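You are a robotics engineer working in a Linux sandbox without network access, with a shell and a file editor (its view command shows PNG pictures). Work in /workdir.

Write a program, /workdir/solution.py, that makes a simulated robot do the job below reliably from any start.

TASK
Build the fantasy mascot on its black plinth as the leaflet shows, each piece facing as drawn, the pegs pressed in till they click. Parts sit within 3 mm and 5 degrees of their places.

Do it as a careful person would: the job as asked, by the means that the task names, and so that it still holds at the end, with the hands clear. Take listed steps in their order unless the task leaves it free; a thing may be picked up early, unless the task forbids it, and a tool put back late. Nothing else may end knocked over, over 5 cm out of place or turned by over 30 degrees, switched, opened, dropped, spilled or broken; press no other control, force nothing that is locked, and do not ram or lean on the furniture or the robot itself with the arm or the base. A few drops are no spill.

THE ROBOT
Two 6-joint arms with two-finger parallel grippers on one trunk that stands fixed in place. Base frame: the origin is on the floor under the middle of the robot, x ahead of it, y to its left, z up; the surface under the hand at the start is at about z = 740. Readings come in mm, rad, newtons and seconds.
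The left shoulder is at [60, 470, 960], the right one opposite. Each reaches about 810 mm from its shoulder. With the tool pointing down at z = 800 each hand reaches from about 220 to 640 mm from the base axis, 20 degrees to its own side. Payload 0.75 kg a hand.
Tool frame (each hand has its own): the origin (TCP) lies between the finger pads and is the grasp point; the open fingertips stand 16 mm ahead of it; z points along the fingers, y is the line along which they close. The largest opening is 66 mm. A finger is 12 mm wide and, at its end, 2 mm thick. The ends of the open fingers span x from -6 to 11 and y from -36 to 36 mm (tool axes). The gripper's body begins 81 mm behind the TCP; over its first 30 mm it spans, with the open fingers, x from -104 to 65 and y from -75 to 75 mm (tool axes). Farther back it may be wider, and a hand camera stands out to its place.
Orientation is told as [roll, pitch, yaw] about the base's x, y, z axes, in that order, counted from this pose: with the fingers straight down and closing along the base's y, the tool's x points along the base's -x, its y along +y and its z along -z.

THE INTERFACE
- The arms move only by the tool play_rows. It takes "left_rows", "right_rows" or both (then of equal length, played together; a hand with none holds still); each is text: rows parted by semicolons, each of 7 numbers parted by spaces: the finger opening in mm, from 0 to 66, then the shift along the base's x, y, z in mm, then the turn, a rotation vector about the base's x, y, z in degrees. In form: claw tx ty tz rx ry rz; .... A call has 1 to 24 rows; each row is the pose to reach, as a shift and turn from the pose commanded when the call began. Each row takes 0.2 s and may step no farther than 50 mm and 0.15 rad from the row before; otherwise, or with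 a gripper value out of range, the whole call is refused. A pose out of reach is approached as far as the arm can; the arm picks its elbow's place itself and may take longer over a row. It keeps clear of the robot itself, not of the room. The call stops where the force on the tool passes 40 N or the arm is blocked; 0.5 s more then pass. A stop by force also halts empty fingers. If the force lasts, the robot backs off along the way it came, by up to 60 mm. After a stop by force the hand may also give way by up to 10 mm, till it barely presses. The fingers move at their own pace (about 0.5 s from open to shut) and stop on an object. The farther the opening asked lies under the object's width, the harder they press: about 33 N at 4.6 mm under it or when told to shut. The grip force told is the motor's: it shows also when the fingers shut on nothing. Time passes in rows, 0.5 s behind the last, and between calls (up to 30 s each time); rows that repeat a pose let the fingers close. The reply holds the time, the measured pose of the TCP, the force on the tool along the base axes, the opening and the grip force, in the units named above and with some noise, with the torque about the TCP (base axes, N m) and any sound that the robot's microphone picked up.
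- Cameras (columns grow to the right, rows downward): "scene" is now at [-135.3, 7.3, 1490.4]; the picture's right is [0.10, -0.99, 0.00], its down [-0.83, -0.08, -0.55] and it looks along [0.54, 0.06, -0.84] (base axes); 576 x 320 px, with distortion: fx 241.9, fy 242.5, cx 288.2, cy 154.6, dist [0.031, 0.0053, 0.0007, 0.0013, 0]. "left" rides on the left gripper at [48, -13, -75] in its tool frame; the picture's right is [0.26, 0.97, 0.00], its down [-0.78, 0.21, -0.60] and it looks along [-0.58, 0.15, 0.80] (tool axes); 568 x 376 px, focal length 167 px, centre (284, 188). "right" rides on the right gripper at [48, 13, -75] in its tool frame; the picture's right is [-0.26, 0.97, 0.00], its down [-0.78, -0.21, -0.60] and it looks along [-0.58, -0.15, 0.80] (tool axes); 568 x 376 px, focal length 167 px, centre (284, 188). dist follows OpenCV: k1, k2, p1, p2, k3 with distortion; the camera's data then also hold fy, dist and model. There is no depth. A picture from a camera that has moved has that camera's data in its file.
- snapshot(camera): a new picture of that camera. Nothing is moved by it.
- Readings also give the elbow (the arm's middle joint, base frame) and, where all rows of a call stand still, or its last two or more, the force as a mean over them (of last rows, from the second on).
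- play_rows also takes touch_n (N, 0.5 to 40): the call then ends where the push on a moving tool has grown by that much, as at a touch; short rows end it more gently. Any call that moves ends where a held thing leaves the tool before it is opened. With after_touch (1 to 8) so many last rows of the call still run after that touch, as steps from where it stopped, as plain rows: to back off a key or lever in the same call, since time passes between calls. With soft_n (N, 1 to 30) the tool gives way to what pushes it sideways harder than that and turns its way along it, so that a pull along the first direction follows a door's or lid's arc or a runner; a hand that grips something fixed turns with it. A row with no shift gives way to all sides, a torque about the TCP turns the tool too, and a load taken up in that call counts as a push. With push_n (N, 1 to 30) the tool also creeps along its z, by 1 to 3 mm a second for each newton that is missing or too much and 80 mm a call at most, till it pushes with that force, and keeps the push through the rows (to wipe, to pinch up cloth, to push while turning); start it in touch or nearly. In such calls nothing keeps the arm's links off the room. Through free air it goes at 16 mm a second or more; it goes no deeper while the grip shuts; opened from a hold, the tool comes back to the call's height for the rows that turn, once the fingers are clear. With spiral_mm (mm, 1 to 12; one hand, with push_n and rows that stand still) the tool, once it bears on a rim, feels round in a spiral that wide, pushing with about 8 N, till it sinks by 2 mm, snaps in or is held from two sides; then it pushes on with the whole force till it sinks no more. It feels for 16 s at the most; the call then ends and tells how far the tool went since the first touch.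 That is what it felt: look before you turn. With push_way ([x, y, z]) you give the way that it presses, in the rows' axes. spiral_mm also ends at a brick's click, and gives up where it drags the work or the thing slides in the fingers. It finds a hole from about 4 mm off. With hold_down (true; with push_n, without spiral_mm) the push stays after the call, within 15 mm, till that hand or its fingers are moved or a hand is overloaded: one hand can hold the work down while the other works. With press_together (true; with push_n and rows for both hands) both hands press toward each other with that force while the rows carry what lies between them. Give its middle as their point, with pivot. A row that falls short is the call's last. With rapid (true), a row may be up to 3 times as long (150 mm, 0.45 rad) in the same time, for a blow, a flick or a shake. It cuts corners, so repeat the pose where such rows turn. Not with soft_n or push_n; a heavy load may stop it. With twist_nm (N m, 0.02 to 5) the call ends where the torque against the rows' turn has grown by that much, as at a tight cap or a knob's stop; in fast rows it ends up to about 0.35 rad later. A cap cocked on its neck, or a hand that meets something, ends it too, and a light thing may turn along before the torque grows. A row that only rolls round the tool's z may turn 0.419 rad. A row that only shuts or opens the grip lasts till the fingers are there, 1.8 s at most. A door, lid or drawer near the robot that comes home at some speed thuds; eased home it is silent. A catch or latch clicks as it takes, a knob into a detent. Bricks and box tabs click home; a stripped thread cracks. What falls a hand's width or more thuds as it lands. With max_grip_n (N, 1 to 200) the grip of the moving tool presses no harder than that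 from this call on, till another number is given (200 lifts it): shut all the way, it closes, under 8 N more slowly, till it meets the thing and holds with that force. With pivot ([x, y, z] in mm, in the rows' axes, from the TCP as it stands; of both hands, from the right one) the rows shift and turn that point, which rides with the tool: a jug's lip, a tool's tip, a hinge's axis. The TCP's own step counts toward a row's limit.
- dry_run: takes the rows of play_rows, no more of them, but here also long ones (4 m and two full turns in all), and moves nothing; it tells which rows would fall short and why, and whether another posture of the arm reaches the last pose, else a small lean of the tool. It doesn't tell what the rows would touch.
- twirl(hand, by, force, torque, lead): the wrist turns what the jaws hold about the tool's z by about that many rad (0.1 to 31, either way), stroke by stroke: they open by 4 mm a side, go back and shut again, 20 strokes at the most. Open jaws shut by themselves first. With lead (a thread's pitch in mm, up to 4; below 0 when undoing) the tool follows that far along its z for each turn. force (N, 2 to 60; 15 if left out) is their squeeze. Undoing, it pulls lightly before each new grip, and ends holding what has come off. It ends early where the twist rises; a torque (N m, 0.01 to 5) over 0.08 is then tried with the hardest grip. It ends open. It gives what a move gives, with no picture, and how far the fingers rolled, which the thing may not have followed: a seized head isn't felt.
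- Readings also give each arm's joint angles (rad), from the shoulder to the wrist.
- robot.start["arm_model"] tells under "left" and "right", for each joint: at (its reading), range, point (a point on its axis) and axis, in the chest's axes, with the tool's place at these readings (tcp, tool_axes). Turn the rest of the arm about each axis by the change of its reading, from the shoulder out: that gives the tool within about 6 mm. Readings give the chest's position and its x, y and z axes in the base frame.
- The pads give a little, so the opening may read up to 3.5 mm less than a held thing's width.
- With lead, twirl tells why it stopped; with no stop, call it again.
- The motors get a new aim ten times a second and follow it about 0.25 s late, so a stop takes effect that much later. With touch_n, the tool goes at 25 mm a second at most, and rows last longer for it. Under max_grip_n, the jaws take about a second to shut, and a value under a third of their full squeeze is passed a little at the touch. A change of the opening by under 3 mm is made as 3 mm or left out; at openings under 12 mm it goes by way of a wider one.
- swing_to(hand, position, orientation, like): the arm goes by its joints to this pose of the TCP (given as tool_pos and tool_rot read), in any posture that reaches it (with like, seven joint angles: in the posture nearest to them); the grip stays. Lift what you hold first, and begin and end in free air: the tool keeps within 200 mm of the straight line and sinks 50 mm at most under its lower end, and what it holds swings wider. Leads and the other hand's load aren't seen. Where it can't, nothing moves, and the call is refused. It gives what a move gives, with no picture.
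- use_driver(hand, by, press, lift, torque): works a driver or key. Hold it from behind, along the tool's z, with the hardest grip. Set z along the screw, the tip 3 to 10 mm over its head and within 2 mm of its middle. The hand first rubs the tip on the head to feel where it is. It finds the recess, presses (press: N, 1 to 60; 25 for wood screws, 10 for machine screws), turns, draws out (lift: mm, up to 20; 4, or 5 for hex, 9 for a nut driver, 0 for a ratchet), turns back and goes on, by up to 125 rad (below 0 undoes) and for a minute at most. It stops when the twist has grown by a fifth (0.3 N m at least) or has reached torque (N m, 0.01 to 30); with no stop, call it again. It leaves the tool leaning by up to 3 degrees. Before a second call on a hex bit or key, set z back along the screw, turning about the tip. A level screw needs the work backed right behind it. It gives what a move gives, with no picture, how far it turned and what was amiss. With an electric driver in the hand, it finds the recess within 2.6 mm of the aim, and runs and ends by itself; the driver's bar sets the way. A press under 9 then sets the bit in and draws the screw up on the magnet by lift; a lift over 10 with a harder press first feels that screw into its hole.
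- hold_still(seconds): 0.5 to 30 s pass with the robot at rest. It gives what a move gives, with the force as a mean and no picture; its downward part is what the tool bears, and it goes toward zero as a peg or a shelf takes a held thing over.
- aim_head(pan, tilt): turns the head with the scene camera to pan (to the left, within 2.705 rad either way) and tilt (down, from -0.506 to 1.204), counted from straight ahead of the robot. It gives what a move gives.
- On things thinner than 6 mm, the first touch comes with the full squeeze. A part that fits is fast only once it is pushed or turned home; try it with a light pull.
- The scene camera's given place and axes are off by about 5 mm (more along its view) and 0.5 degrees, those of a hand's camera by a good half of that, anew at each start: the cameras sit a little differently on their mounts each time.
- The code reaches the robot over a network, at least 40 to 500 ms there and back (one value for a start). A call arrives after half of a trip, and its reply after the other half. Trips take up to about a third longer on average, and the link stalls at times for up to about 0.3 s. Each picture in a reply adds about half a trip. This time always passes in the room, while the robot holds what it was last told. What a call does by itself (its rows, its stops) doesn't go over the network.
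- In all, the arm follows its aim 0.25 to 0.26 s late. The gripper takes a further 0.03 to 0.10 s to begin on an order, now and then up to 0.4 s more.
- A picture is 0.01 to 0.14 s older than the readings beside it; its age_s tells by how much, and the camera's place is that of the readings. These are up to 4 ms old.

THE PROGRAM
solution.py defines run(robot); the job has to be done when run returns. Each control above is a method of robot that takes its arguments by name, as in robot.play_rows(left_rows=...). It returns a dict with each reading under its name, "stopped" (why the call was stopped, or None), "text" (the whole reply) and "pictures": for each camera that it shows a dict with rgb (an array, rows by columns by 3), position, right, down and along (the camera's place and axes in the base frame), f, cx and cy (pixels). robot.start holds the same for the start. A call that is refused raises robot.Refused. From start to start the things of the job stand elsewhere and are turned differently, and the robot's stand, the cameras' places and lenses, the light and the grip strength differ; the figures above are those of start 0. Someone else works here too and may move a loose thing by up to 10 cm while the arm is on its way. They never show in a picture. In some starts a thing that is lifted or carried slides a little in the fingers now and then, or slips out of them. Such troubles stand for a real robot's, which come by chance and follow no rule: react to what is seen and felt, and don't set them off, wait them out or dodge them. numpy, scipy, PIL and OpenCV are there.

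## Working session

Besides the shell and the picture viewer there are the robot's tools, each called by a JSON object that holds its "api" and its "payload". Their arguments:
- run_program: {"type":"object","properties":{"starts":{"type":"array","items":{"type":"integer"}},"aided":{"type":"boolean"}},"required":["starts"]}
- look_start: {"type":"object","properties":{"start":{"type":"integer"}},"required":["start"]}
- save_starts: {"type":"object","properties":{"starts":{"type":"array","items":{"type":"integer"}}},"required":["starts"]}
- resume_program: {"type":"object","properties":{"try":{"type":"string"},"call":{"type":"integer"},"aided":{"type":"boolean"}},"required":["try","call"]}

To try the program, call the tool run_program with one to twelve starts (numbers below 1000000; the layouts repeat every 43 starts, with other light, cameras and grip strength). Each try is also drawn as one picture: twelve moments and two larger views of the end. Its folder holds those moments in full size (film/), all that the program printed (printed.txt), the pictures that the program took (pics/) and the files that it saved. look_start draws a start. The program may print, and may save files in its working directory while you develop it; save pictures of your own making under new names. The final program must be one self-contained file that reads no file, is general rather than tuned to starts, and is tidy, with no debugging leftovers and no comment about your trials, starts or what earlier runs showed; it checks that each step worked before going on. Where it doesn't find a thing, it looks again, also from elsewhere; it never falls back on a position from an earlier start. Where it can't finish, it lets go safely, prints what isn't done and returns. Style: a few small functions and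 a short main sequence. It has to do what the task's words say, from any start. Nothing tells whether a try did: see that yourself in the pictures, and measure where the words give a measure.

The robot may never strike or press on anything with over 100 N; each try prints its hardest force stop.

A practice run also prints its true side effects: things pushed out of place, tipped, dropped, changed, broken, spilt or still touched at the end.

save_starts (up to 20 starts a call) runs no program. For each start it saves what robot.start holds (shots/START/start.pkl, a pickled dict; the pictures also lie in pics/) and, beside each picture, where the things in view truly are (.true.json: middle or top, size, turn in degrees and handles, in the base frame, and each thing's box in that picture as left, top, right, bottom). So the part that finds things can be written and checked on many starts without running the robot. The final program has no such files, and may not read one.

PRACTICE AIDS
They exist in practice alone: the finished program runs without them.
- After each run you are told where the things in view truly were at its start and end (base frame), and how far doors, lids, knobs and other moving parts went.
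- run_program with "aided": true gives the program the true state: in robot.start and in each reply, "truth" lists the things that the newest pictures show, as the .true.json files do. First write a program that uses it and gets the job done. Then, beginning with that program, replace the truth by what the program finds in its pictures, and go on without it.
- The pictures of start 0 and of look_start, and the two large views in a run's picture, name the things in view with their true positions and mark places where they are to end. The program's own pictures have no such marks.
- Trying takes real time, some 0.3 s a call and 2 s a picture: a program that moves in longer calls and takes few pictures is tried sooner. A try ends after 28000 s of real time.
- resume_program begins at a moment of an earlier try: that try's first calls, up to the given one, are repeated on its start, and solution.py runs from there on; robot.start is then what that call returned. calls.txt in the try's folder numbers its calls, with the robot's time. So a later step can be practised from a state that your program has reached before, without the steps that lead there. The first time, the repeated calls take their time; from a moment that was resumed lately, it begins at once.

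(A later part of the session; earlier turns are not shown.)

```bash
cd /workdir && cat src/d_compare.py src/g_world.py src/h_view.py
```

```text
# ---------------------------------------------------------------- comparing models with pictures


def blur(image, sigma):
    return cv2.GaussianBlur(image, (0, 0), sigma, borderType=cv2.BORDER_REPLICATE)


def grow(image, size):
    return cv2.dilate(image, np.ones((size, size)))


def shrink(image, size):
    return cv2.erode(image, np.ones((size, size)))


def splat(points, normals, f, centre, shape):
    """Sparse matrix that spreads the visible points over the pixels, and which points these are."""
    h, w = shape
    z = np.maximum(points[:, 2], 1)
    area = -np.einsum('ij,ij->i', points, normals) * f * f / z ** 3
    u, v = points[:, 0] / z * f + centre[0], points[:, 1] / z * f + centre[1]
    i = np.flatnonzero((area > 0) & (z > 10) & (u > 0) & (u < w - 1) & (v > 0) & (v < h - 1))
    pixel = (v[i] + .5).astype(int) * w + (u[i] + .5).astype(int)
    nearest = np.full(h * w, 1e9, np.float32)
    np.minimum.at(nearest, pixel, z[i])
    i = i[z[i] < nearest[pixel] + 1.5 + 3 * z[i] / f]
    (a, u), (b, v) = np.modf(u[i]), np.modf(v[i])
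    shares = np.stack([(1 - a) * (1 - b), a * (1 - b), (1 - a) * b, a * b], 1) * area[i, None]
    pixels = (v * w + u).astype(np.int32)[:, None] + np.array([0, 1, w, w + 1], np.int32)
    return csc_matrix((shares.ravel(), pixels.ravel(), np.arange(len(i) + 1) * 4), (h * w, len(i))), i


def render(model, points, normals, f, centre, shape):
    """Colours, cover and depth of a model."""
    spread, i = splat(points, normals, f, centre, shape)
    sums = (spread @ np.c_[model[2][i], np.ones(len(i), np.float32), points[i, 2]]).reshape(*shape, 5)
    sums = sums.astype(np.float32)
    cover = np.minimum(sums[..., 3], 1)
    cover[shrink((cover > .3).astype(np.uint8), 3) > 0] = 1
    colours = sums[..., :3] * (cover / (sums[..., 3] + 1e-6))[..., None]
    depth = np.maximum(blur(sums[..., 4], 1.5) / (blur(sums[..., 3], 1.5) + 1e-9), 10)
    return colours, cover, depth, (spread, i, sums[..., 3])


def backdrop(image, cover):
    """What lies behind a piece, carried in from the dull pixels round it."""
    top = image.max(2)
    trust = (grow(cover, 3) < .05) * (.01 + np.exp(-((top - image.min(2)) / (top + 10) / .35) ** 2))
    both = np.dstack([image * trust[..., None], trust]).astype(np.float32)
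    both = blur(both, 1.5) + .01 * blur(both, 4)
    return both[..., :3] / (both[..., 3:] + 1e-12)


def light(colours, seen, trust):
    """The model's colours in the shading and the colour cast of the picture."""
    shade = blur((seen * colours).sum(2) * trust, 3) / (blur((colours ** 2).sum(2) * trust, 3) + 1e-3)
    inside = trust > .5
    usual = max(np.median(shade[inside]), .25)
    lit = np.clip(shade, .4 * usual, 2 * usual)[..., None] * colours
    a, b = lit[inside], seen[inside]
    ridge = np.eye(3) * (a * a).sum() * .015
    return lit @ np.linalg.solve(a.T @ a + ridge, a.T @ b + ridge).astype(np.float32)


def pattern_match(expected, seen, inside):
    """Correlation of the fine pattern of two pictures within an area."""
    both = np.dstack([expected, seen, np.ones_like(inside)]) * inside[..., None]
    smooth = blur(both, 2.5)
    fine = (both - smooth * (inside / (smooth[..., 6] + 1e-3))[..., None]).reshape(-1, 7)
    a, b = fine[:, :3].ravel(), fine[:, 3:6].ravel()
    return a @ b / np.sqrt((a @ a) * (b @ b) + 1e-3)


def compare(view, front, model, T, scale, outline=True):
    """Normal equations for a step of the pose T (in the camera's frame), the misfit and the pixel count."""
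    R, place = T[:3, :3].astype(np.float32), T[:3, 3].astype(np.float32)
    points = model[0] @ R.T + place
    image = view.level(scale)
    front = front[scale // 2::scale, scale // 2::scale]
    f, centre = view.f / scale, view.centre / scale - .5
    uv = points[::7, :2] / np.maximum(points[::7, 2:], 10) * f + centre
    low = np.maximum(uv.min(0).astype(int) - 6, 0)
    high = np.minimum(uv.max(0).astype(int) + 7, image.shape[1::-1])
    if (high - low).min() < 10:
        return None
    window = np.s_[low[1]:high[1], low[0]:high[0]]
    image, front, centre = image[window], front[window], centre - low
    colours, cover, depth, extra = render(model, points, model[1] @ R.T, f, centre, front.shape)
    free = (front > depth - 1.5) & (outline | (shrink(cover, 5) > .99))
    free[:3] = free[-3:] = free[:, :3] = free[:, -3:] = False
    behind = backdrop(image, cover)
    colours, cover, image = blur(colours, .7), blur(cover, .7), blur(image, .7)
    if (cover * free > .5).sum() < 15:
        return None
    behind *= (1 - cover)[..., None]
    expected = light(colours, image - behind, cover * free) + behind
    level = blur(expected.mean(2), 2)[..., None] + 20
    residual = (image - expected) / level
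    y, x = np.nonzero((cover > .03) & free)
    error = blur((residual ** 2).sum(2) * free, 1)[y, x]
    usual = np.median(error) + 2e-3
    trust = .35 / np.sqrt(usual + error / 3)
    gx, gy = (cv2.Sobel(expected + image, -1, *d, ksize=1)[y, x] / 4 / level[y, x] for d in ((1, 0), (0, 1)))
    ray = np.c_[(x - centre[0]) / f, (y - centre[1]) / f, np.ones(len(x))]
    z = depth[y, x]
    slope = np.stack([gx, gy, -gx * ray[:, :1] - gy * ray[:, 1:2]], 2) * (f / z * trust)[:, None, None] @ R
    J = -np.concatenate([slope, np.cross(((ray * z[:, None] - place) @ R)[:, None], slope)], 2).reshape(-1, 6)
    r = (residual[y, x] * trust[:, None]).ravel()
    if getattr(view, 'hook', 0): return view.hook(locals())  # DEV
    inside = ((cover > .9) & free).astype(np.float32)
    view.old = np.sqrt(np.minimum(error, 1).mean())  # DEV
    return J.T @ J, J.T @ r, 1 - pattern_match(expected / level, image / level, inside), inside.sum()
# ---------------------------------------------------------------- what is where

TABLE, DECK = 740., 762.
# Sections of a finger: z, x from, x to, y from, y to (y counts from half the opening).
FINGER = np.array([[16, 1, 8, 0, 2], [0, -3.5, 11.5, 1, 8.5], [-38, -16, 20, 6, 22], [-47, -20, 23, 7, 25.5],
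                   [-57, -22, 25, 7.5, 25.5], [-62, -20, 20, 8, 30], [-75, -20, 20, 8, 30]])
FINGER_Z = np.array([15, 12.5, 9.5, 6, 2, -3, -9, -16, -24, -33, -43, -53, -66])
# The rest of a hand as balls: x, y, z, radius.
PALM = np.array([[0, y, -92, 26] for y in range(-57, 58, 19)] + [[46, y, -90, 22] for y in (-13, 13)]
                + [[-35, 0, -115, 26], [-55, 0, -112, 26], [0, 0, -130, 38], [0, 0, -165, 38], [0, 0, -200, 38]]
                + [[x, y, z, 19] for x in (-68, -88) for y in (-9, 9) for z in (-97, -117)], float)


def finger_section(z):
    return [np.interp(-z, -FINGER[:, 0], column) for column in FINGER.T[1:]]


def finger_balls():
    x0, x1, y0, y1 = finger_section(FINGER_Z)
    r = (y1 - y0) / 2
    return np.vstack([np.c_[x0 + r + (x1 - x0 - 2 * r) * k, y0 + r, FINGER_Z, r] for k in np.linspace(0, 1, 3)])


def hand_balls(opening):
    """Balls that fill a hand, in the tool's frame, for one opening or many."""
    fingers = finger_balls() + np.multiply.outer(opening, [[0, .5, 0, 0]])
    return np.concatenate([fingers, fingers * [1, -1, 1, 1], np.broadcast_to(PALM, np.shape(opening) + PALM.shape)], -2)


def hand_solids(opening):
    """Corners of the convex blocks that a hand hides things behind."""
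    levels = (17, 11, 5, -2, -12, -24, -38, -47, -57, -75)
    sections = []
    for z in levels:
        x0, x1, y0, y1 = finger_section(z)
        rim = 1 + (17 - z) / 30
        sections.append(box((x0 - rim, x1 + rim), np.array([y0 - rim / 2, y1 + rim]) + opening / 2, [z]))
    slices = [np.vstack(pair) * [1, side, 1] for pair in zip(sections, sections[1:]) for side in (1, -1)]
    return slices + [box((-22, 22), (-77, 77), (-72, -112)), box((-106, -20), (-28, 28), (-80, -135)),
                     box((-35, 35), (-35, 35), (-112, -220)), box((22, 67), (-30, 30), (-72, -110))]


class Thing:
    def __init__(self, kind, T):
        self.kind, self.T, self.seated = kind, T, False

    def points(self, step=2.):
        return apply(self.T, cloud(self.kind, step)[0])

    @property
    def middle(self):
        points = self.points(4.)
        return (points.min(0) + points.max(0)) / 2


class World:
    """The arms, the pieces with the plinth first, and the outlines of the racks and of the leaflet."""

    def __init__(self, robot):
        self.robot = robot
        left, right = self.arms = [Arm(robot, name) for name in SIDES]
        left.other, right.other = right, left
        self.things, self.racks, self.leaflet, self.clutter = [], [], None, np.zeros((0, 3))
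        self.greys = {name: [] for name in ('scene', *SIDES)}

    @property
    def plinth(self):
        return self.things[0]

    def decks(self):
        """Corners of the tops of the plinth and of the racks."""
        return self.racks + [apply(thing.T, [[-105, -55, 0], [105, -55, 0], [105, 55, 0], [-105, 55, 0]])
                             for thing in self.things[:1]]

    def blocks(self):
        """The plinth and the racks as the planes round them."""
        return [planes_of(np.r_[top, top - 100 * UP]) for top in self.decks()]
# ---------------------------------------------------------------- pictures

Fit = namedtuple('Fit', 'misfit pixels covariance frames')


class View:
    """A picture with the table's colour made grey, and the camera's pose."""

    def __init__(self, world, name, picture):
        self.world, self.f = world, picture['f']
        self.centre = np.array([picture['cx'], picture['cy']])
        self.image = picture['rgb']
        axes = Rotation.from_matrix(np.array([picture[k] for k in ('right', 'down', 'along')]).T).as_matrix()
        self.C = pose(axes, picture['position'])
        self.arm = next((arm for arm in world.arms if arm.name == name), None)
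        if self.arm:
            self.arm.note_pose(self.C @ inv(lens(self.arm.side)))
            self.reading = self.arm.reading
            self.hands = [(arm, arm.reading, arm.opening) for arm in world.arms]
            self.recalibrate()
        else:
            K = np.array([[self.f, 0, self.centre[0]], [0, picture.get('fy', self.f), self.centre[1]], [0, 0, 1]])
            self.image = cv2.undistort(self.image, K, np.array(picture.get('dist', np.zeros(5))))
        pixels = self.image[:150:3, ::3].reshape(-1, 3).astype(float)
        top = pixels.max(1)
        dull = (top - pixels.min(1) < .3 * top) & (top > 70) & (top < 245)
        greys = world.greys[name]
        if len(greys) < 15 and (dull.mean() > .3 or not greys):
            greys.append(np.median(pixels[dull], 0))
        self.gain = (150 / np.median(greys, 0)).astype(np.float32)

    def recalibrate(self):
        self.tool = chain(self.arm.side, self.reading + self.arm.offset)[0]
        self.C = self.tool @ self.arm.lens

    @lru_cache(maxsize=16)
    def level(self, scale):
        image = self.image if scale == 1 else cv2.resize(self.image, None, fx=1 / scale, fy=1 / scale,
                                                         interpolation=cv2.INTER_AREA)
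        return image * self.gain

    def project(self, points):
        """Pixel places and depths of points in the base frame."""
        X = apply(inv(self.C), points)
        return X[..., :2] / np.maximum(X[..., 2:], 3) * self.f + self.centre - .5, X[..., 2]

    def sample(self, image, points, outside=0):
        """An image's values where a 2D array of points shows."""
        uv = self.project(points)[0].astype(np.float32)
        return cv2.remap(image, uv, None, cv2.INTER_LINEAR, borderValue=[outside] * 4)

    def fill(self, image, corners, value):
        """Paints where the convex solid with these corners shows."""
        uv, depth = self.project(corners)
        if depth.max() > 5:
            cv2.fillConvexPoly(image, cv2.convexHull(np.clip(uv, -9000, 9000).round().astype(np.int32)), float(value))

    def front(self, without=()):
        """For each pixel, the depth of the nearest thing that is known to be there."""
        front = np.full(self.image.shape[:2], 1e4, np.float32)
        solids = []
        for arm, reading, opening in self.hands if self.arm else ():
            tool = chain(arm.side, reading + arm.offset)[0]
            solids += [apply(tool, solid) for solid in hand_solids(opening)[:-3 if arm is self.arm else None]]
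        for depth, solid in sorted(((self.project(s)[1].mean(), s) for s in solids), key=lambda pair: -pair[0]):
            if depth > 0:
                self.fill(front, solid, depth - 4)
        rows, columns = np.ogrid[:front.shape[0], :front.shape[1]]
        a, b, c = self.C[2, :3]
        fall = -(a * (columns + .5 - self.centre[0]) + b * (rows + .5 - self.centre[1])) / self.f - c
        decks = np.zeros(front.shape, np.uint8)
        for corners in self.world.decks():
            self.fill(decks, corners, 1)
        depth = (self.C[2, 3] - DECK + 2) / np.maximum(fall, 1e-3)
        front = np.where(decks > 0, np.minimum(front, depth), front).astype(np.float32)
        if self.arm:
            front[self.blacks() > 0] = 0
        for thing in self.world.things[1:]:
            if thing not in without:
                self.cover(front, thing)
        return front

    def blacks(self):
        """Where large black things other than the plinth show: parts of the robot."""
        red, green, blue = cv2.split(blur(self.level(1), 1))
        top = cv2.max(cv2.max(red, green), blue)
        black = ((top < 62) & (top - cv2.min(cv2.min(red, green), blue) < 14)).astype(np.uint8)
        self.fill(black, apply(self.world.plinth.T, box((-150, 150), (-100, 100), (0, -22))), 0)
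        return grow(shrink(black, 13), 9)

    def step(self, thing, pixels):
        """The spacing of a model's points at which they lie about so many pixels apart."""
        depth = np.sort(self.project(apply(thing.T, cloud(thing.kind, 4.)[0][::9]))[1])
        depth = max(depth[len(depth) // 5], 45)
        return float(2 ** (np.round(2 * np.log2(depth / self.f * pixels)) / 2))

    def cover(self, front, thing):
        h, w = front.shape
        uv, depth = self.project(thing.points(4.))
        if not ((depth > 10) & (np.abs(uv - [w / 2, h / 2]) < [w / 2, h / 2]).all(1)).any():
            return
        uv, depth = self.project(thing.points(min(self.step(thing, 2), 4.)))
        u, v = uv.round().astype(int).T
        i = (depth > 10) & (u >= 0) & (u < w) & (v >= 0) & (v < h)
        nearest = np.full(h * w, 1e4, np.float32)
        np.minimum.at(nearest, v[i] * w + u[i], depth[i])
        np.minimum(front, shrink(nearest.reshape(h, w), 4), out=front)


def snapshot(world, name):
    return View(world, name, world.robot.snapshot(camera=name)['pictures'][name])


def fit(groups, views, spread, grains=(2, 2, 1, 1, 1), sway=(1., .005), hidden=None):
    """Moves groups of things, each as one, till they match the views.

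    spread (mm, rad) tells for each group how far off it may be, sway the same for the cameras;
    grains are the sizes of a pixel, round by round.
    Returns for each group its misfit and the information on its pose, taken at its first thing.
    """
    n = len(groups)
    frames = [group[0].T @ shift(*middle_of(group[0].kind)) for group in groups]
    priors = block_diag(*[weight(*s) for s in spread], *[weight(*sway)] * len(views))
    fronts = {(view, thing): hidden[v] if hidden else view.front([thing])
              for v, view in enumerate(views) for group in groups for thing in group}
    total, cameras = np.zeros(len(priors)), [view.C for view in views]
    for grain in grains:
        H, g, sums = priors.copy(), -priors @ total, np.zeros((n, 2))
        for (k, group), (v, view) in product(enumerate(groups), enumerate(views)):
            for thing in group:
                T = inv(cameras[v]) @ thing.T
                level = int(np.clip(grain * view.f / max(apply(T, middle_of(thing.kind))[2], 40) + .3, 1, 4))
                model = cloud(thing.kind, view.step(thing, .65 * level))
                found = compare(view, fronts[view, thing], model, T, level, thing.kind != 'plinth')
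                if found:
                    J = np.zeros((6, len(priors)))
                    J[:, 6 * k:6 * k + 6] = adjoint(inv(thing.T) @ frames[k])
                    J[:, 6 * (n + v):6 * (n + v) + 6] = -adjoint(inv(T))
                    H, g = H + J.T @ found[0] @ J, g + J.T @ found[1]
                    sums[k] += found[2] * found[3], found[3]
        step = 1.3 * np.linalg.solve(H, g)
        total += step
        moves = step_pose(step.reshape(-1, 6))
        for k, group in enumerate(groups):
            for thing in group:
                thing.T = frames[k] @ moves[k] @ inv(frames[k]) @ thing.T
            frames[k] = frames[k] @ moves[k]
        cameras = [C @ move for C, move in zip(cameras, moves[n:])]
    return Fit(np.where(sums[:, 1] > 0, sums[:, 0] / np.maximum(sums[:, 1], 1), 1), sums[:, 1], inv(H), frames)
```

```bash
cd /workdir && cat src/k_move.py src/l_survey.py src/n_grasp.py dev.py ts.py bak/sol_survey.py
```

```text
# ---------------------------------------------------------------- keeping clear


class Trouble(Exception):
    """A step did not work out."""


class Stopped(Trouble):
    """A move was cut short."""


def placed(T, balls):
    """Balls (x, y, z, radius) carried by poses."""
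    centres = apply(T, balls[..., :3])
    return np.concatenate([centres, np.broadcast_to(balls[..., 3:], centres.shape[:-1] + (1,))], -1)


def padded_hand(opening):
    """The hand's balls with a margin that grows away from the fingertips."""
    balls = hand_balls(opening)
    balls[..., 3] += .035 * np.clip(10 - balls[..., 2], 0, 130)
    return balls


def forearm_balls(side, q):
    points = chain(side, q)[1]
    share = np.linspace(.15, 1, 6)[:, None]
    centres = points[..., 3:4, :] * (1 - share) + points[..., 2:3, :] * share
    return np.concatenate([centres, np.full_like(centres[..., :1], 38)], -1)


def trunk_gap(T):
    """How far a hand stays from the zone that the robot keeps free round its cart and its arms' feet."""
    x, y, z, radius = np.moveaxis(placed(T, np.r_[PALM, [[0, 0, 0, 20]]]), -1, 0)
    sides = np.array([[x - 175, z - 833], [np.hypot(x - 14, np.abs(y) - 470) - 147, z - 889]])
    return (np.hypot(*np.maximum(sides, 0).swapaxes(0, 1)).min(0) - radius).min(-1) + 4


@lru_cache
def piece_balls(kind):
    points = cloud(kind, 3.)[0]
    points = points[np.unique(np.floor(points / (12 if kind == 'body' else 6)), axis=0, return_index=True)[1]]
    return np.c_[points, np.ones(len(points))]


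def ball_skins(balls):
    skins = []
    for *centre, radius in balls:
        k = np.arange(int(min(8 + 4 * radius, 120))) + .5
        z = 1 - 2 * k / len(k)
        skins.append(centre + radius * np.c_[np.sqrt(1 - z * z) * np.cos(2.4 * k), np.sqrt(1 - z * z) * np.sin(2.4 * k), z])
    return np.vstack(skins)


class Obstacles:
    """The room as it is now, less some things and with some arms in it."""

    def __init__(self, world, without=(), arms=()):
        points = [thing.points() for thing in world.things[1:] if thing not in without]
        for arm in arms:
            points += [ball_skins(np.r_[placed(arm.tool, hand_balls(arm.claw if arm.load is None else arm.opening)),
                                        forearm_balls(arm.side, arm.q)])]
        self.tree = cKDTree(np.vstack(points + [world.clutter, np.zeros(3)]), balanced_tree=False)
        self.solids = world.blocks() + [planes_of(leaflet_corners(world.leaflet))]

    def gaps(self, balls, limit, table=TABLE):
        """The least clearance of each set of balls, counted up to a limit."""
        centres, radii = balls[..., :3], balls[..., 3]
        gaps = centres[..., 2] - table
        for planes in self.solids:
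            gaps = np.minimum(gaps, (centres @ planes[:, :3].T + planes[:, 3]).max(-1))
        for chosen in (radii < 6, (radii >= 6) & (radii < 20), radii >= 20):
            if chosen.any():
                near = self.tree.query(centres[chosen], distance_upper_bound=radii[chosen].max() + limit)[0]
                gaps[chosen] = np.minimum(gaps[chosen], near)
        return np.minimum((gaps - radii).min(-1), limit)

    def room(self, arm, q, limit=25):
        """The clearance of an arm and its load at joint angles."""
        T = chain(arm.side, q)[0]
        balls = padded_hand(arm.claw) if arm.load is None else np.r_[
            padded_hand(arm.opening), placed(arm.grip, piece_balls(arm.load.kind))]
        gaps = self.gaps(np.concatenate([placed(T, balls), forearm_balls(arm.side, q)], -2), limit)
        return np.minimum(gaps, 4 * trunk_gap(T))


def effort(q, other):
    """About how many rows a move between joint angles takes."""
    return norm((q - other) * [11, 11, 9, 5, 5, 5])


def route(obstacles, arm, goal):
    """A free way in joint space: straight, over the top, or by a random detour. None if there is none."""
    start, rise = arm.q, np.array([0, -1., 0, 0, 0, 0])
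    ends = obstacles.room(arm, np.array([start, goal]))
    ways = [[start, start + a * rise, goal + b * rise, goal] for a, b in product((0, .1, .22, .4, .7), repeat=2)]
    for _ in range(150):
        a, b = RANDOM.normal(size=(2, 6)) * [.2, .2, .2, .5, .4, .5] * RANDOM.uniform(.2, 1.3)
        ways.append([start, np.clip(start + a + .15 * rise, LOWEST, HIGHEST),
                     np.clip(goal + b + .15 * rise, LOWEST, HIGHEST), goal])
    for way in sorted(np.array(ways), key=lambda way: effort(way[1:], way[:-1]).sum()):
        for pace in (1.5, .25):
            steps = row_steps(arm.side, way, pace)
            tips = chain(arm.side, np.r_[[start], steps])[0][:, :3, 3]
            gone = np.cumsum(norm(np.diff(tips, axis=0)))
            needed = np.minimum(20, np.minimum(ends[0] + .2 * gone, ends[1] + .2 * (gone[-1] - gone)) - 4)
            if (obstacles.room(arm, steps) < needed).any():
                break
        else:
            return way


# ---------------------------------------------------------------- steering the soft arms

STIFFNESS = np.array([43., 265, 227, 10, 37, 10])


def lead(side, q, motion):
    """By how much the aims must lead the joints to make up for sag and for friction against a motion."""
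    T, points, axes = chain(side, q)
    elbow, wrist = points[..., 2, :], points[..., 3, :]
    masses = (1, 7.8, .8 * elbow + .2 * points[..., 0, :]), (2, 7.4, .4 * elbow + .6 * wrist), (
        5, 8.8, wrist + 110 * T[..., :3, 2] - 8 * T[..., :3, 0])
    load = sum(force / 1000 * (np.cross(middle[..., None, :] - points, -UP) * axes).sum(-1) * (np.arange(6) <= last)
               for last, force, middle in masses)
    band = np.array([2.7, 4, 7.7, 4.3, 3.5, 3.5]) + np.array([0, 1.25, 0, 0, 0, 0]) * np.abs(load)
    return (band * np.tanh(motion / .002) - np.array([0, 2.35, 2.2, 9, 2, 0]) * load) / 1000


def aims_along(arm, way, pace=1.):
    """The rows' aims that take an arm along a way of true joint angles."""
    dense = [np.linspace(a, b, 6)[1:] for a, b in zip(way, way[1:])]
    motion = np.repeat(np.diff(way, axis=0), 5, axis=0)
    dense = np.vstack(dense)
    aims = dense - arm.offset + lead(arm.side, dense, motion) + arm.trim
    return row_steps(arm.side, np.r_[[arm.aim], aims], pace)


def follow(ways, pace=1., still=False, **options):
    """Moves arms along their ways. With still, the aims end where friction holds the joints best."""
    aims = {arm: aims_along(arm, way, pace) for arm, way in ways.items()}
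    if still:
        for arm, way in ways.items():
            middle = way[-1] - arm.offset + lead(arm.side, way[-1], 0) + arm.trim
            aims[arm] = np.r_[aims[arm], [aims[arm][-1]] * 2, [middle]]
    reply = play(aims, rest=0 if still else 1, **options)
    for arm, way in ways.items(): note_move(arm, way, still)  # DEV
    if cut_short(reply):
        say('CUT', [line for line in reply['text'].split('\n') if 'row' in line])  # DEV
        for arm in ways:
            arm.resync()
        raise Stopped('the arm was stopped')
    return reply


def straight(arm, *poses):
    """The way on which the tool goes from pose to pose in straight lines."""
    way, here = [arm.q], arm.tool
    for T in poses:
        count = int(norm(T[:3, 3] - here[:3, 3]) / 15) + 1
        step = step_of(inv(here) @ T)
        way += list(joints_for(arm.side, here @ step_pose(np.linspace(0, 1, count + 1)[1:, None] * step)))
        here = T
    if slack(np.array(way[1:])).min() < -.12 or np.abs(np.diff(way, axis=0)).max() > .6:
        raise Trouble('a pose is out of reach')
    return np.array(way)


def glide(arm, *poses, pace=.5, still=False, **options):
    return follow({arm: straight(arm, *poses)}, pace, still, **options)


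def home(arm):
    return joints_for(arm.side, pose(spin(1, -.5) @ DOWN, [330, 480 * arm.side, 1010]))


def free_way(world, arm, goal):
    """A free way to joint angles; the other arm makes room if it has to."""
    way = route(Obstacles(world, [arm.load], [arm.other]), arm, goal)
    if way is None and effort(arm.other.q, home(arm.other)) > 1:
        aside = route(Obstacles(world, [arm.other.load], [arm]), arm.other, home(arm.other))
        if aside is not None:
            follow({arm.other: aside})
            way = route(Obstacles(world, [arm.load], [arm.other]), arm, goal)
    if way is None:
        raise Trouble('there is no free way')
    return way


def travel(world, arm, goal, still=False):
    """Takes an arm to joint angles, more slowly after a stop."""
    arm.trim = np.zeros(6)
    try:
        follow({arm: free_way(world, arm, goal)}, still=still)
    except Stopped:
        follow({arm: free_way(world, arm, goal)}, .4, still)


def viewpoints(obstacles, arm, target, distances, lowest=.5, count=1500, room=18):
    """Free joint angles at which the camera has a point in the clear part of its picture, and the lines of sight."""
    bearing, height = RANDOM.uniform([-np.pi, np.sin(lowest)], [np.pi, 1], (count, 2)).T
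    R = spin(2, bearing) @ spin(1, np.arccos(height)) @ DOWN @ spin(2, RANDOM.uniform(-np.pi, np.pi, count))
    sight = R @ unit(np.array([-.1, .05 * arm.side, 1]))
    eye = target - sight * RANDOM.uniform(*distances, (count, 1))
    q = joints_for(arm.side, pose(R, eye - R @ arm.lens[:3, 3]))
    keep = np.flatnonzero(slack(q) > .05)
    keep = keep[obstacles.room(arm, q[keep], room + 1) > room]
    return q[keep], sight[keep]


def look_at(world, arms, target, distances, sights=()):
    """A picture of a point by the arm that gets there most easily, from another side than the given lines of sight."""
    options = []
    for arm in arms:
        q, sight = viewpoints(Obstacles(world, [arm.load]), arm, target, distances, .75)
        costs = effort(q, arm.q) + 4 * sight[:, 2] + sum(30 * np.maximum(.6 - norm(sight - old), 0) for old in sights)
        options += [(costs[i] + 3 * np.abs(q[i, 0]), arm, q[i]) for i in np.argsort(costs)[:3]]
    for _, arm, q in sorted(options, key=lambda option: option[0]):
        try:
            travel(world, arm, q)
        except Trouble:
            continue
        return snapshot(world, arm.name)
# ---------------------------------------------------------------- getting to know the room


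def overview(world):
    """Finds the plinth and the leaflet with the head's camera."""
    for arm in world.arms:
        arm.resync()
    follow({arm: np.array([arm.q, home(arm)]) for arm in world.arms})
    for pan, tilt in ((0, .75), (.15, .85), (-.15, .65)):
        world.robot.aim_head(pan=pan, tilt=tilt)
        view = snapshot(world, 'scene')
        (plinth, plinth_score), (leaflet, leaflet_score) = find_plinth(view), find_leaflet(view)
        if min(plinth_score, leaflet_score) > .7:
            world.things, world.leaflet = [Thing('plinth', plinth)], leaflet
            return
    raise Trouble('the plinth or the leaflet is not to be seen')


def calibrate_arms(world):
    """Each hand looks at the plinth from postures that differ as much as they can."""
    sightings = []
    for arm in world.arms:
        visited = [arm.q]
        for _ in range(12):
            count = sum(s.view.arm is arm for s in sightings)
            if count == 7:
                break
            q, _ = viewpoints(Obstacles(world), arm, world.plinth.T[:3, 3], (230, 330) if count < 2 else (200, 300), .8)
            T = chain(arm.side, q)[0]
            q = q[(placed(T, hand_balls(66.))[..., 2].min(1) > 885) & (np.abs(q[:, [3, 5]]).max(1) < 2.2)]
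            news = np.min([norm((q - old) * [3, 3, 3, 1, 1.5, .6]) for old in visited], 0)
            visited.append(q[np.argmax(news - .08 * effort(q, arm.q))])
            travel(world, arm, visited[-1])
            view = snapshot(world, arm.name)
            known = world.plinth.T
            world.plinth.T = find_plinth(view, known)[0]
            found = sighting(view, world.plinth, (7, 7, 7, 7, 3.5, 3.5, 1, 1))
            world.plinth.T = known
            if found:
                sightings.append(found)
                errors = calibrate(world, sightings)
        else:
            raise Trouble('the %s hand could not be calibrated' % arm.name)
        travel(world, arm, home(arm))
    say('calibration', errors.round(1), [(arm.offset, arm.mount) for arm in world.arms], world.plinth.T)  # DEV
    return sightings


def sweep(world):
    """Pictures of the whole table: each hand scans its half, first across and then outward."""
    stations = [(430, y, .25, -np.pi / 2) for y in (580, 490, 400, 310, 220, 130)]
    stations += [(x, y, (x - 220) / 520, 0) for x, y in ((500, 170), (430, 150), (360, 150), (290, 150),
                                                        (290, 420), (370, 420), (450, 420), (520, 420))]
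    views = []
    for x, y, tilt, roll in stations:
        ways = {}
        for arm in world.arms:
            obstacles = Obstacles(world, [arm.load])
            R = spin(1, -tilt) @ DOWN @ spin(2, roll * arm.side)
            q = joints_for(arm.side, pose(R, [[x - .3 * up, y * arm.side, 910 + up] for up in (0, 40, 80, 130)]))
            q = q[slack(q) > 0]
            q = q[obstacles.room(arm, q) > 20]
            way = route(obstacles, arm, q[0]) if len(q) else None
            if way is not None:
                ways[arm] = way
        if ways:
            with suppress(Stopped):
                follow(ways)
            views += [snapshot(world, arm.name) for arm in ways]
    return views
# ---------------------------------------------------------------- ways to hold a piece

PAD_MIDDLE = 4.3


class Grasps(namedtuple('Grasps', 'G width opening cost')):
    """Poses of the tool in a piece's frame, the widths held, the openings before and after, and their drawbacks."""

    def take(self, chosen):
        return Grasps(*(field[chosen] for field in self))

    def best(self, count):
        return self.take(np.argsort(self.cost)[:count])

    def plus(self, cost):
        return self._replace(cost=self.cost + cost).take(np.isfinite(cost))


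def stations(kind):
    """Frames along a piece and its pegs: z runs along it, y is a line for the fingers to close on."""
    part = part_of(kind)
    line = skin(part, np.linspace(0, 1, 200)[:, None], np.array([0, .5]) * part['repeats']).mean(1)
    length = np.r_[0, np.cumsum(norm(np.diff(line, axis=0)))]
    frames = []
    for i in np.searchsorted(length, np.arange(4, length[-1] - 4, 3 + length[-1] / 25)):
        along = unit(line[i + 1] - line[i - 1])
        base = Rotation.align_vectors([along], [UP])[0].as_matrix()
        frames += list(pose(base @ spin(2, np.arange(24) * np.pi / 12), line[i]))
    for x, y, root, tip, _ in part.get('pegs', ()):
        frames += [pose(spin(2, k * np.pi / 2), [x, y, z]) for k in range(4) for z in np.linspace(root, tip, 9)[4:7]]
    return frames


def touches(points, normals, margin):
    """Where closing fingers meet points (in tool frames): for each finger its reach, the spot and the normal there."""
    x, y, z = np.moveaxis(points, -1, 0)
    x0, x1, toe, _ = finger_section(z)
    covered = (x > x0 - margin) & (x < x1 + margin) & (z < 16 + margin)
    found = []
    for side in (1, -1):
        height = np.where(covered, side * y - toe, -99)
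        share = np.maximum(height - height.max(1, keepdims=True) + .5, 0)[..., None]
        found.append((height.max(1), (share * points).sum(1) / share.sum(1), unit((share * normals).sum(1))))
    return [np.array(a) for a in zip(*found)]


@lru_cache
def grasps_of(kind):
    """All grasps in which the pads meet a piece squarely."""
    points, normals, _ = cloud(kind, 2. if length_of(kind) > 85 else 1.)
    angles, depths = np.array(list(product(np.arange(24) * np.pi / 12, (13, 10.5, 7, 2)))).T
    tools = pose(spin(1, angles)) @ pose(p=np.c_[-PAD_MIDDLE + 0 * depths, 0 * depths, -depths])
    found = []
    for frame in stations(kind):
        X, N = apply(inv(frame), points), unit(normals) @ frame[:3, :3]
        near = norm(X[:, ::2]) < 4
        if np.abs(N[near, 1]).mean() < .6 or np.ptp(X[near, 1]) > 61:
            continue
        outer = np.abs(X[:, 1]) > .7 * np.abs(X[near, 1]).min()
        X, N = apply(inv(tools), X[outer]), N[outer] @ tools[:, :3, :3]
        reach, spot, normal = touches(X, N, 0)
        width, roomy = reach.sum(0), touches(X, N, 1.5)[0].sum(0)
        slope, skew = norm(normal[..., ::2]).max(0), norm((spot[0] - spot[1])[:, ::2])
        cost = (slope / .25) ** 2 + (skew / (2 + width / 8)) ** 2 + (roomy - width) ** 2 + (
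            np.maximum(np.abs(spot[..., 2].mean(0) - 3) - 4, 0) / 6) ** 2
        G = frame @ tools @ pose(p=np.outer((reach[0] - reach[1]) / 2, [0, 1, 0]))
        found.append([a[(cost < 4) & (width > 4) & (width < 60)] for a in (G, width, np.minimum(width + 16, 66), cost)])
    grasps = Grasps(*(np.concatenate(a) for a in zip(*found)))
    tips = apply(inv(grasps.G), hull_of(kind) + middle_of(kind))
    return grasps.take(~((tips[..., 2] < -62) & (np.abs(tips[..., 0]) < 70)).any(1))
import glob,pickle,sys,time,os
for _f in sorted(glob.glob(os.environ.get('SRC','/workdir/src')+'/[a-y]_*.py')): exec(compile(open(_f).read(),_f,'exec'))
def show(im,f='a'): cv2.imwrite(f'/workdir/v/{f}.png',np.ascontiguousarray(np.clip(im,0,255).astype(np.uint8)[...,::-1]))
def sheet(ims,n):
    ims=list(ims); ims+=[ims[0]*0]*(-len(ims)%n); return np.vstack([np.hstack(ims[i:i+n]) for i in range(0,len(ims),n)])
def crop(im,c,r,out):
    s=out/(2*r); M=np.array([[s,0,out/2-s*c[0]],[0,s,out/2-s*c[1]]]); return cv2.warpAffine(im,M,(out,out),flags=cv2.INTER_CUBIC)
np.set_printoptions(precision=3,suppress=True,linewidth=170)
LOG=[];MOVES=[];VIEWS=[]
def say(*a):
    with open('say.txt','a') as f: print('[%.0f %.0f]'%(CLOCK[0],time.process_time()),*a,file=f)
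CLOCK=[0,0]
def note_move(arm,way,still): MOVES.append((arm.name,np.array(way),arm.aim,arm.q,arm.offset,arm.trim,still,arm.load and arm.load.kind,CLOCK[0]))
_snapshot=snapshot
def snapshot(world,name):
    v=_snapshot(world,name);v.index=len(VIEWS);v.call=CLOCK[1];VIEWS.append(v);return v
class Spy:
    def __init__(s,r): s.r=r;s.start=r.start
    def __getattr__(s,n):
        def call(**k):
            o=getattr(s.r,n)(**k);CLOCK[1]+=1
            if 't' in o: CLOCK[0]=o['t']
            return o
        return call
def dump(obj,name):
    w=obj[0];r=w.robot;w.robot=None
    for a in w.arms: a.robot=None
    import io
    class P(pickle.Pickler):
        def persistent_id(s,o): return o.__name__ if isinstance(o,type) and globals().get(o.__name__) is o and o.__module__==__name__ else None
    with open(name,'wb') as f: P(f).dump(obj)
    w.robot=r
    for a in w.arms: a.robot=r
def undump(name):
    class U(pickle.Unpickler):
        def persistent_load(s,n): return globals()[n]
    return U(open(name,'rb')).load()
NAME={'front leg':'front leg','big hind leg':'hind leg','ruffed neck':'neck','curved tail':'tail','tail flame':'flame','back spine':'spine','mascot head':'head','mascot body':'body','mascot plinth':'plinth'}
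def describe(t):
    p=cloud(t.kind,2.)[0];c=apply(t.T,(p.min(0)+p.max(0))/2)
    return '%s %s yaw %.0f tilt %.0f low %.1f'%(t.kind,c.round(1),np.degrees(np.arctan2(t.T[1,0],t.T[0,0])),np.degrees(np.arccos(np.clip(t.T[2,2],-1,1))),t.points()[:,2].min())
def overlay(v,t,size=200,pad=1.):
    v.hook=lambda L:(L['image'],L['expected']*(.5+.5*L['free'][...,None]));o=compare(v,v.front([t]),cloud(t.kind,v.step(t,.6)),inv(v.C)@t.T,1,t.kind!='plinth');v.hook=None
    if o is None: return [np.zeros((size,size,3),np.uint8)]*2
    h,w=o[0].shape[:2];return [crop(np.clip(a*1.3,0,255).astype(np.uint8),(w/2,h/2),max(h,w)/2*pad,size) for a in o[:2]]
# test the piece search on saved surveys
import dev,tru,cProfile,pstats
from dev import *
V_='-v' in sys.argv
dev.say=print if V_ else lambda *a:0
for run in [a for a in sys.argv[1:] if a[0]!='-']:
    w,S,V,M,_=undump(f'runs/{run}/survey.pkl');t0=time.time();w.things=w.things[:1];w.clutter=np.zeros((0,3));V=_ if '-all' in sys.argv else V+[s.view for s in S];V=[v for v in V if v.arm];n=int(run.split('start')[1])%43
    pr=cProfile.Profile()
    if '-p' in sys.argv: pr.enable()
    w.racks=w.racks or find_racks(V[:28]);take_stock(w,V);pr.disable();print(run,'%.0f s'%(time.time()-t0),len(w.things),'missing',[k for _,_,ks in SORTS for k in ks if lacking(w,k)],len(w.racks))
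    if '-p' in sys.argv: pstats.Stats(pr).sort_stats('cumtime').print_stats(28)
    TT=[t for t in tru.things(n) if NAME.get(t['name'],t['name']).replace('right','left') in PARTS]
    for t in w.things[1:]:
        u=min(TT,key=lambda u:norm(t.middle-u['centre']));yaw=np.degrees(np.arctan2(t.T[1,0],t.T[0,0]));tilt=np.degrees(np.arccos(np.clip(t.T[2,2],-1,1)))
        if norm(t.middle-u['centre'])>25:
            if V_ or t.kind.split()[-1] not in('horn','ear','flame'): print('   ?',describe(t))
        elif NAME.get(u['name'],u['name'])!=t.kind or abs((yaw-u['yaw']+180)%360-180)*np.hypot(t.T[0,0],t.T[1,0])>6 or abs(tilt-u['tilt'])>6: print('   BAD',describe(t),u['name'],u['centre'],u['yaw'],u['tilt'])
    dump((w,V),f'/tmp/w{n}.pkl')
import sys; sys.path.insert(0,'/workdir')
from dev import *
def run(robot):
    w=World(Spy(robot));S=V=None
    try:
        overview(w);S=calibrate_arms(w);V=sweep(w);w.racks=find_racks(V);take_stock(w,V+[s.view for s in S]);say('done',len(w.things),[k for _,_,ks in SORTS for k in ks if lacking(w,k)])
        for t in w.things: say(describe(t))
    finally: dump((w,S,V,MOVES,VIEWS),'survey.pkl')
```

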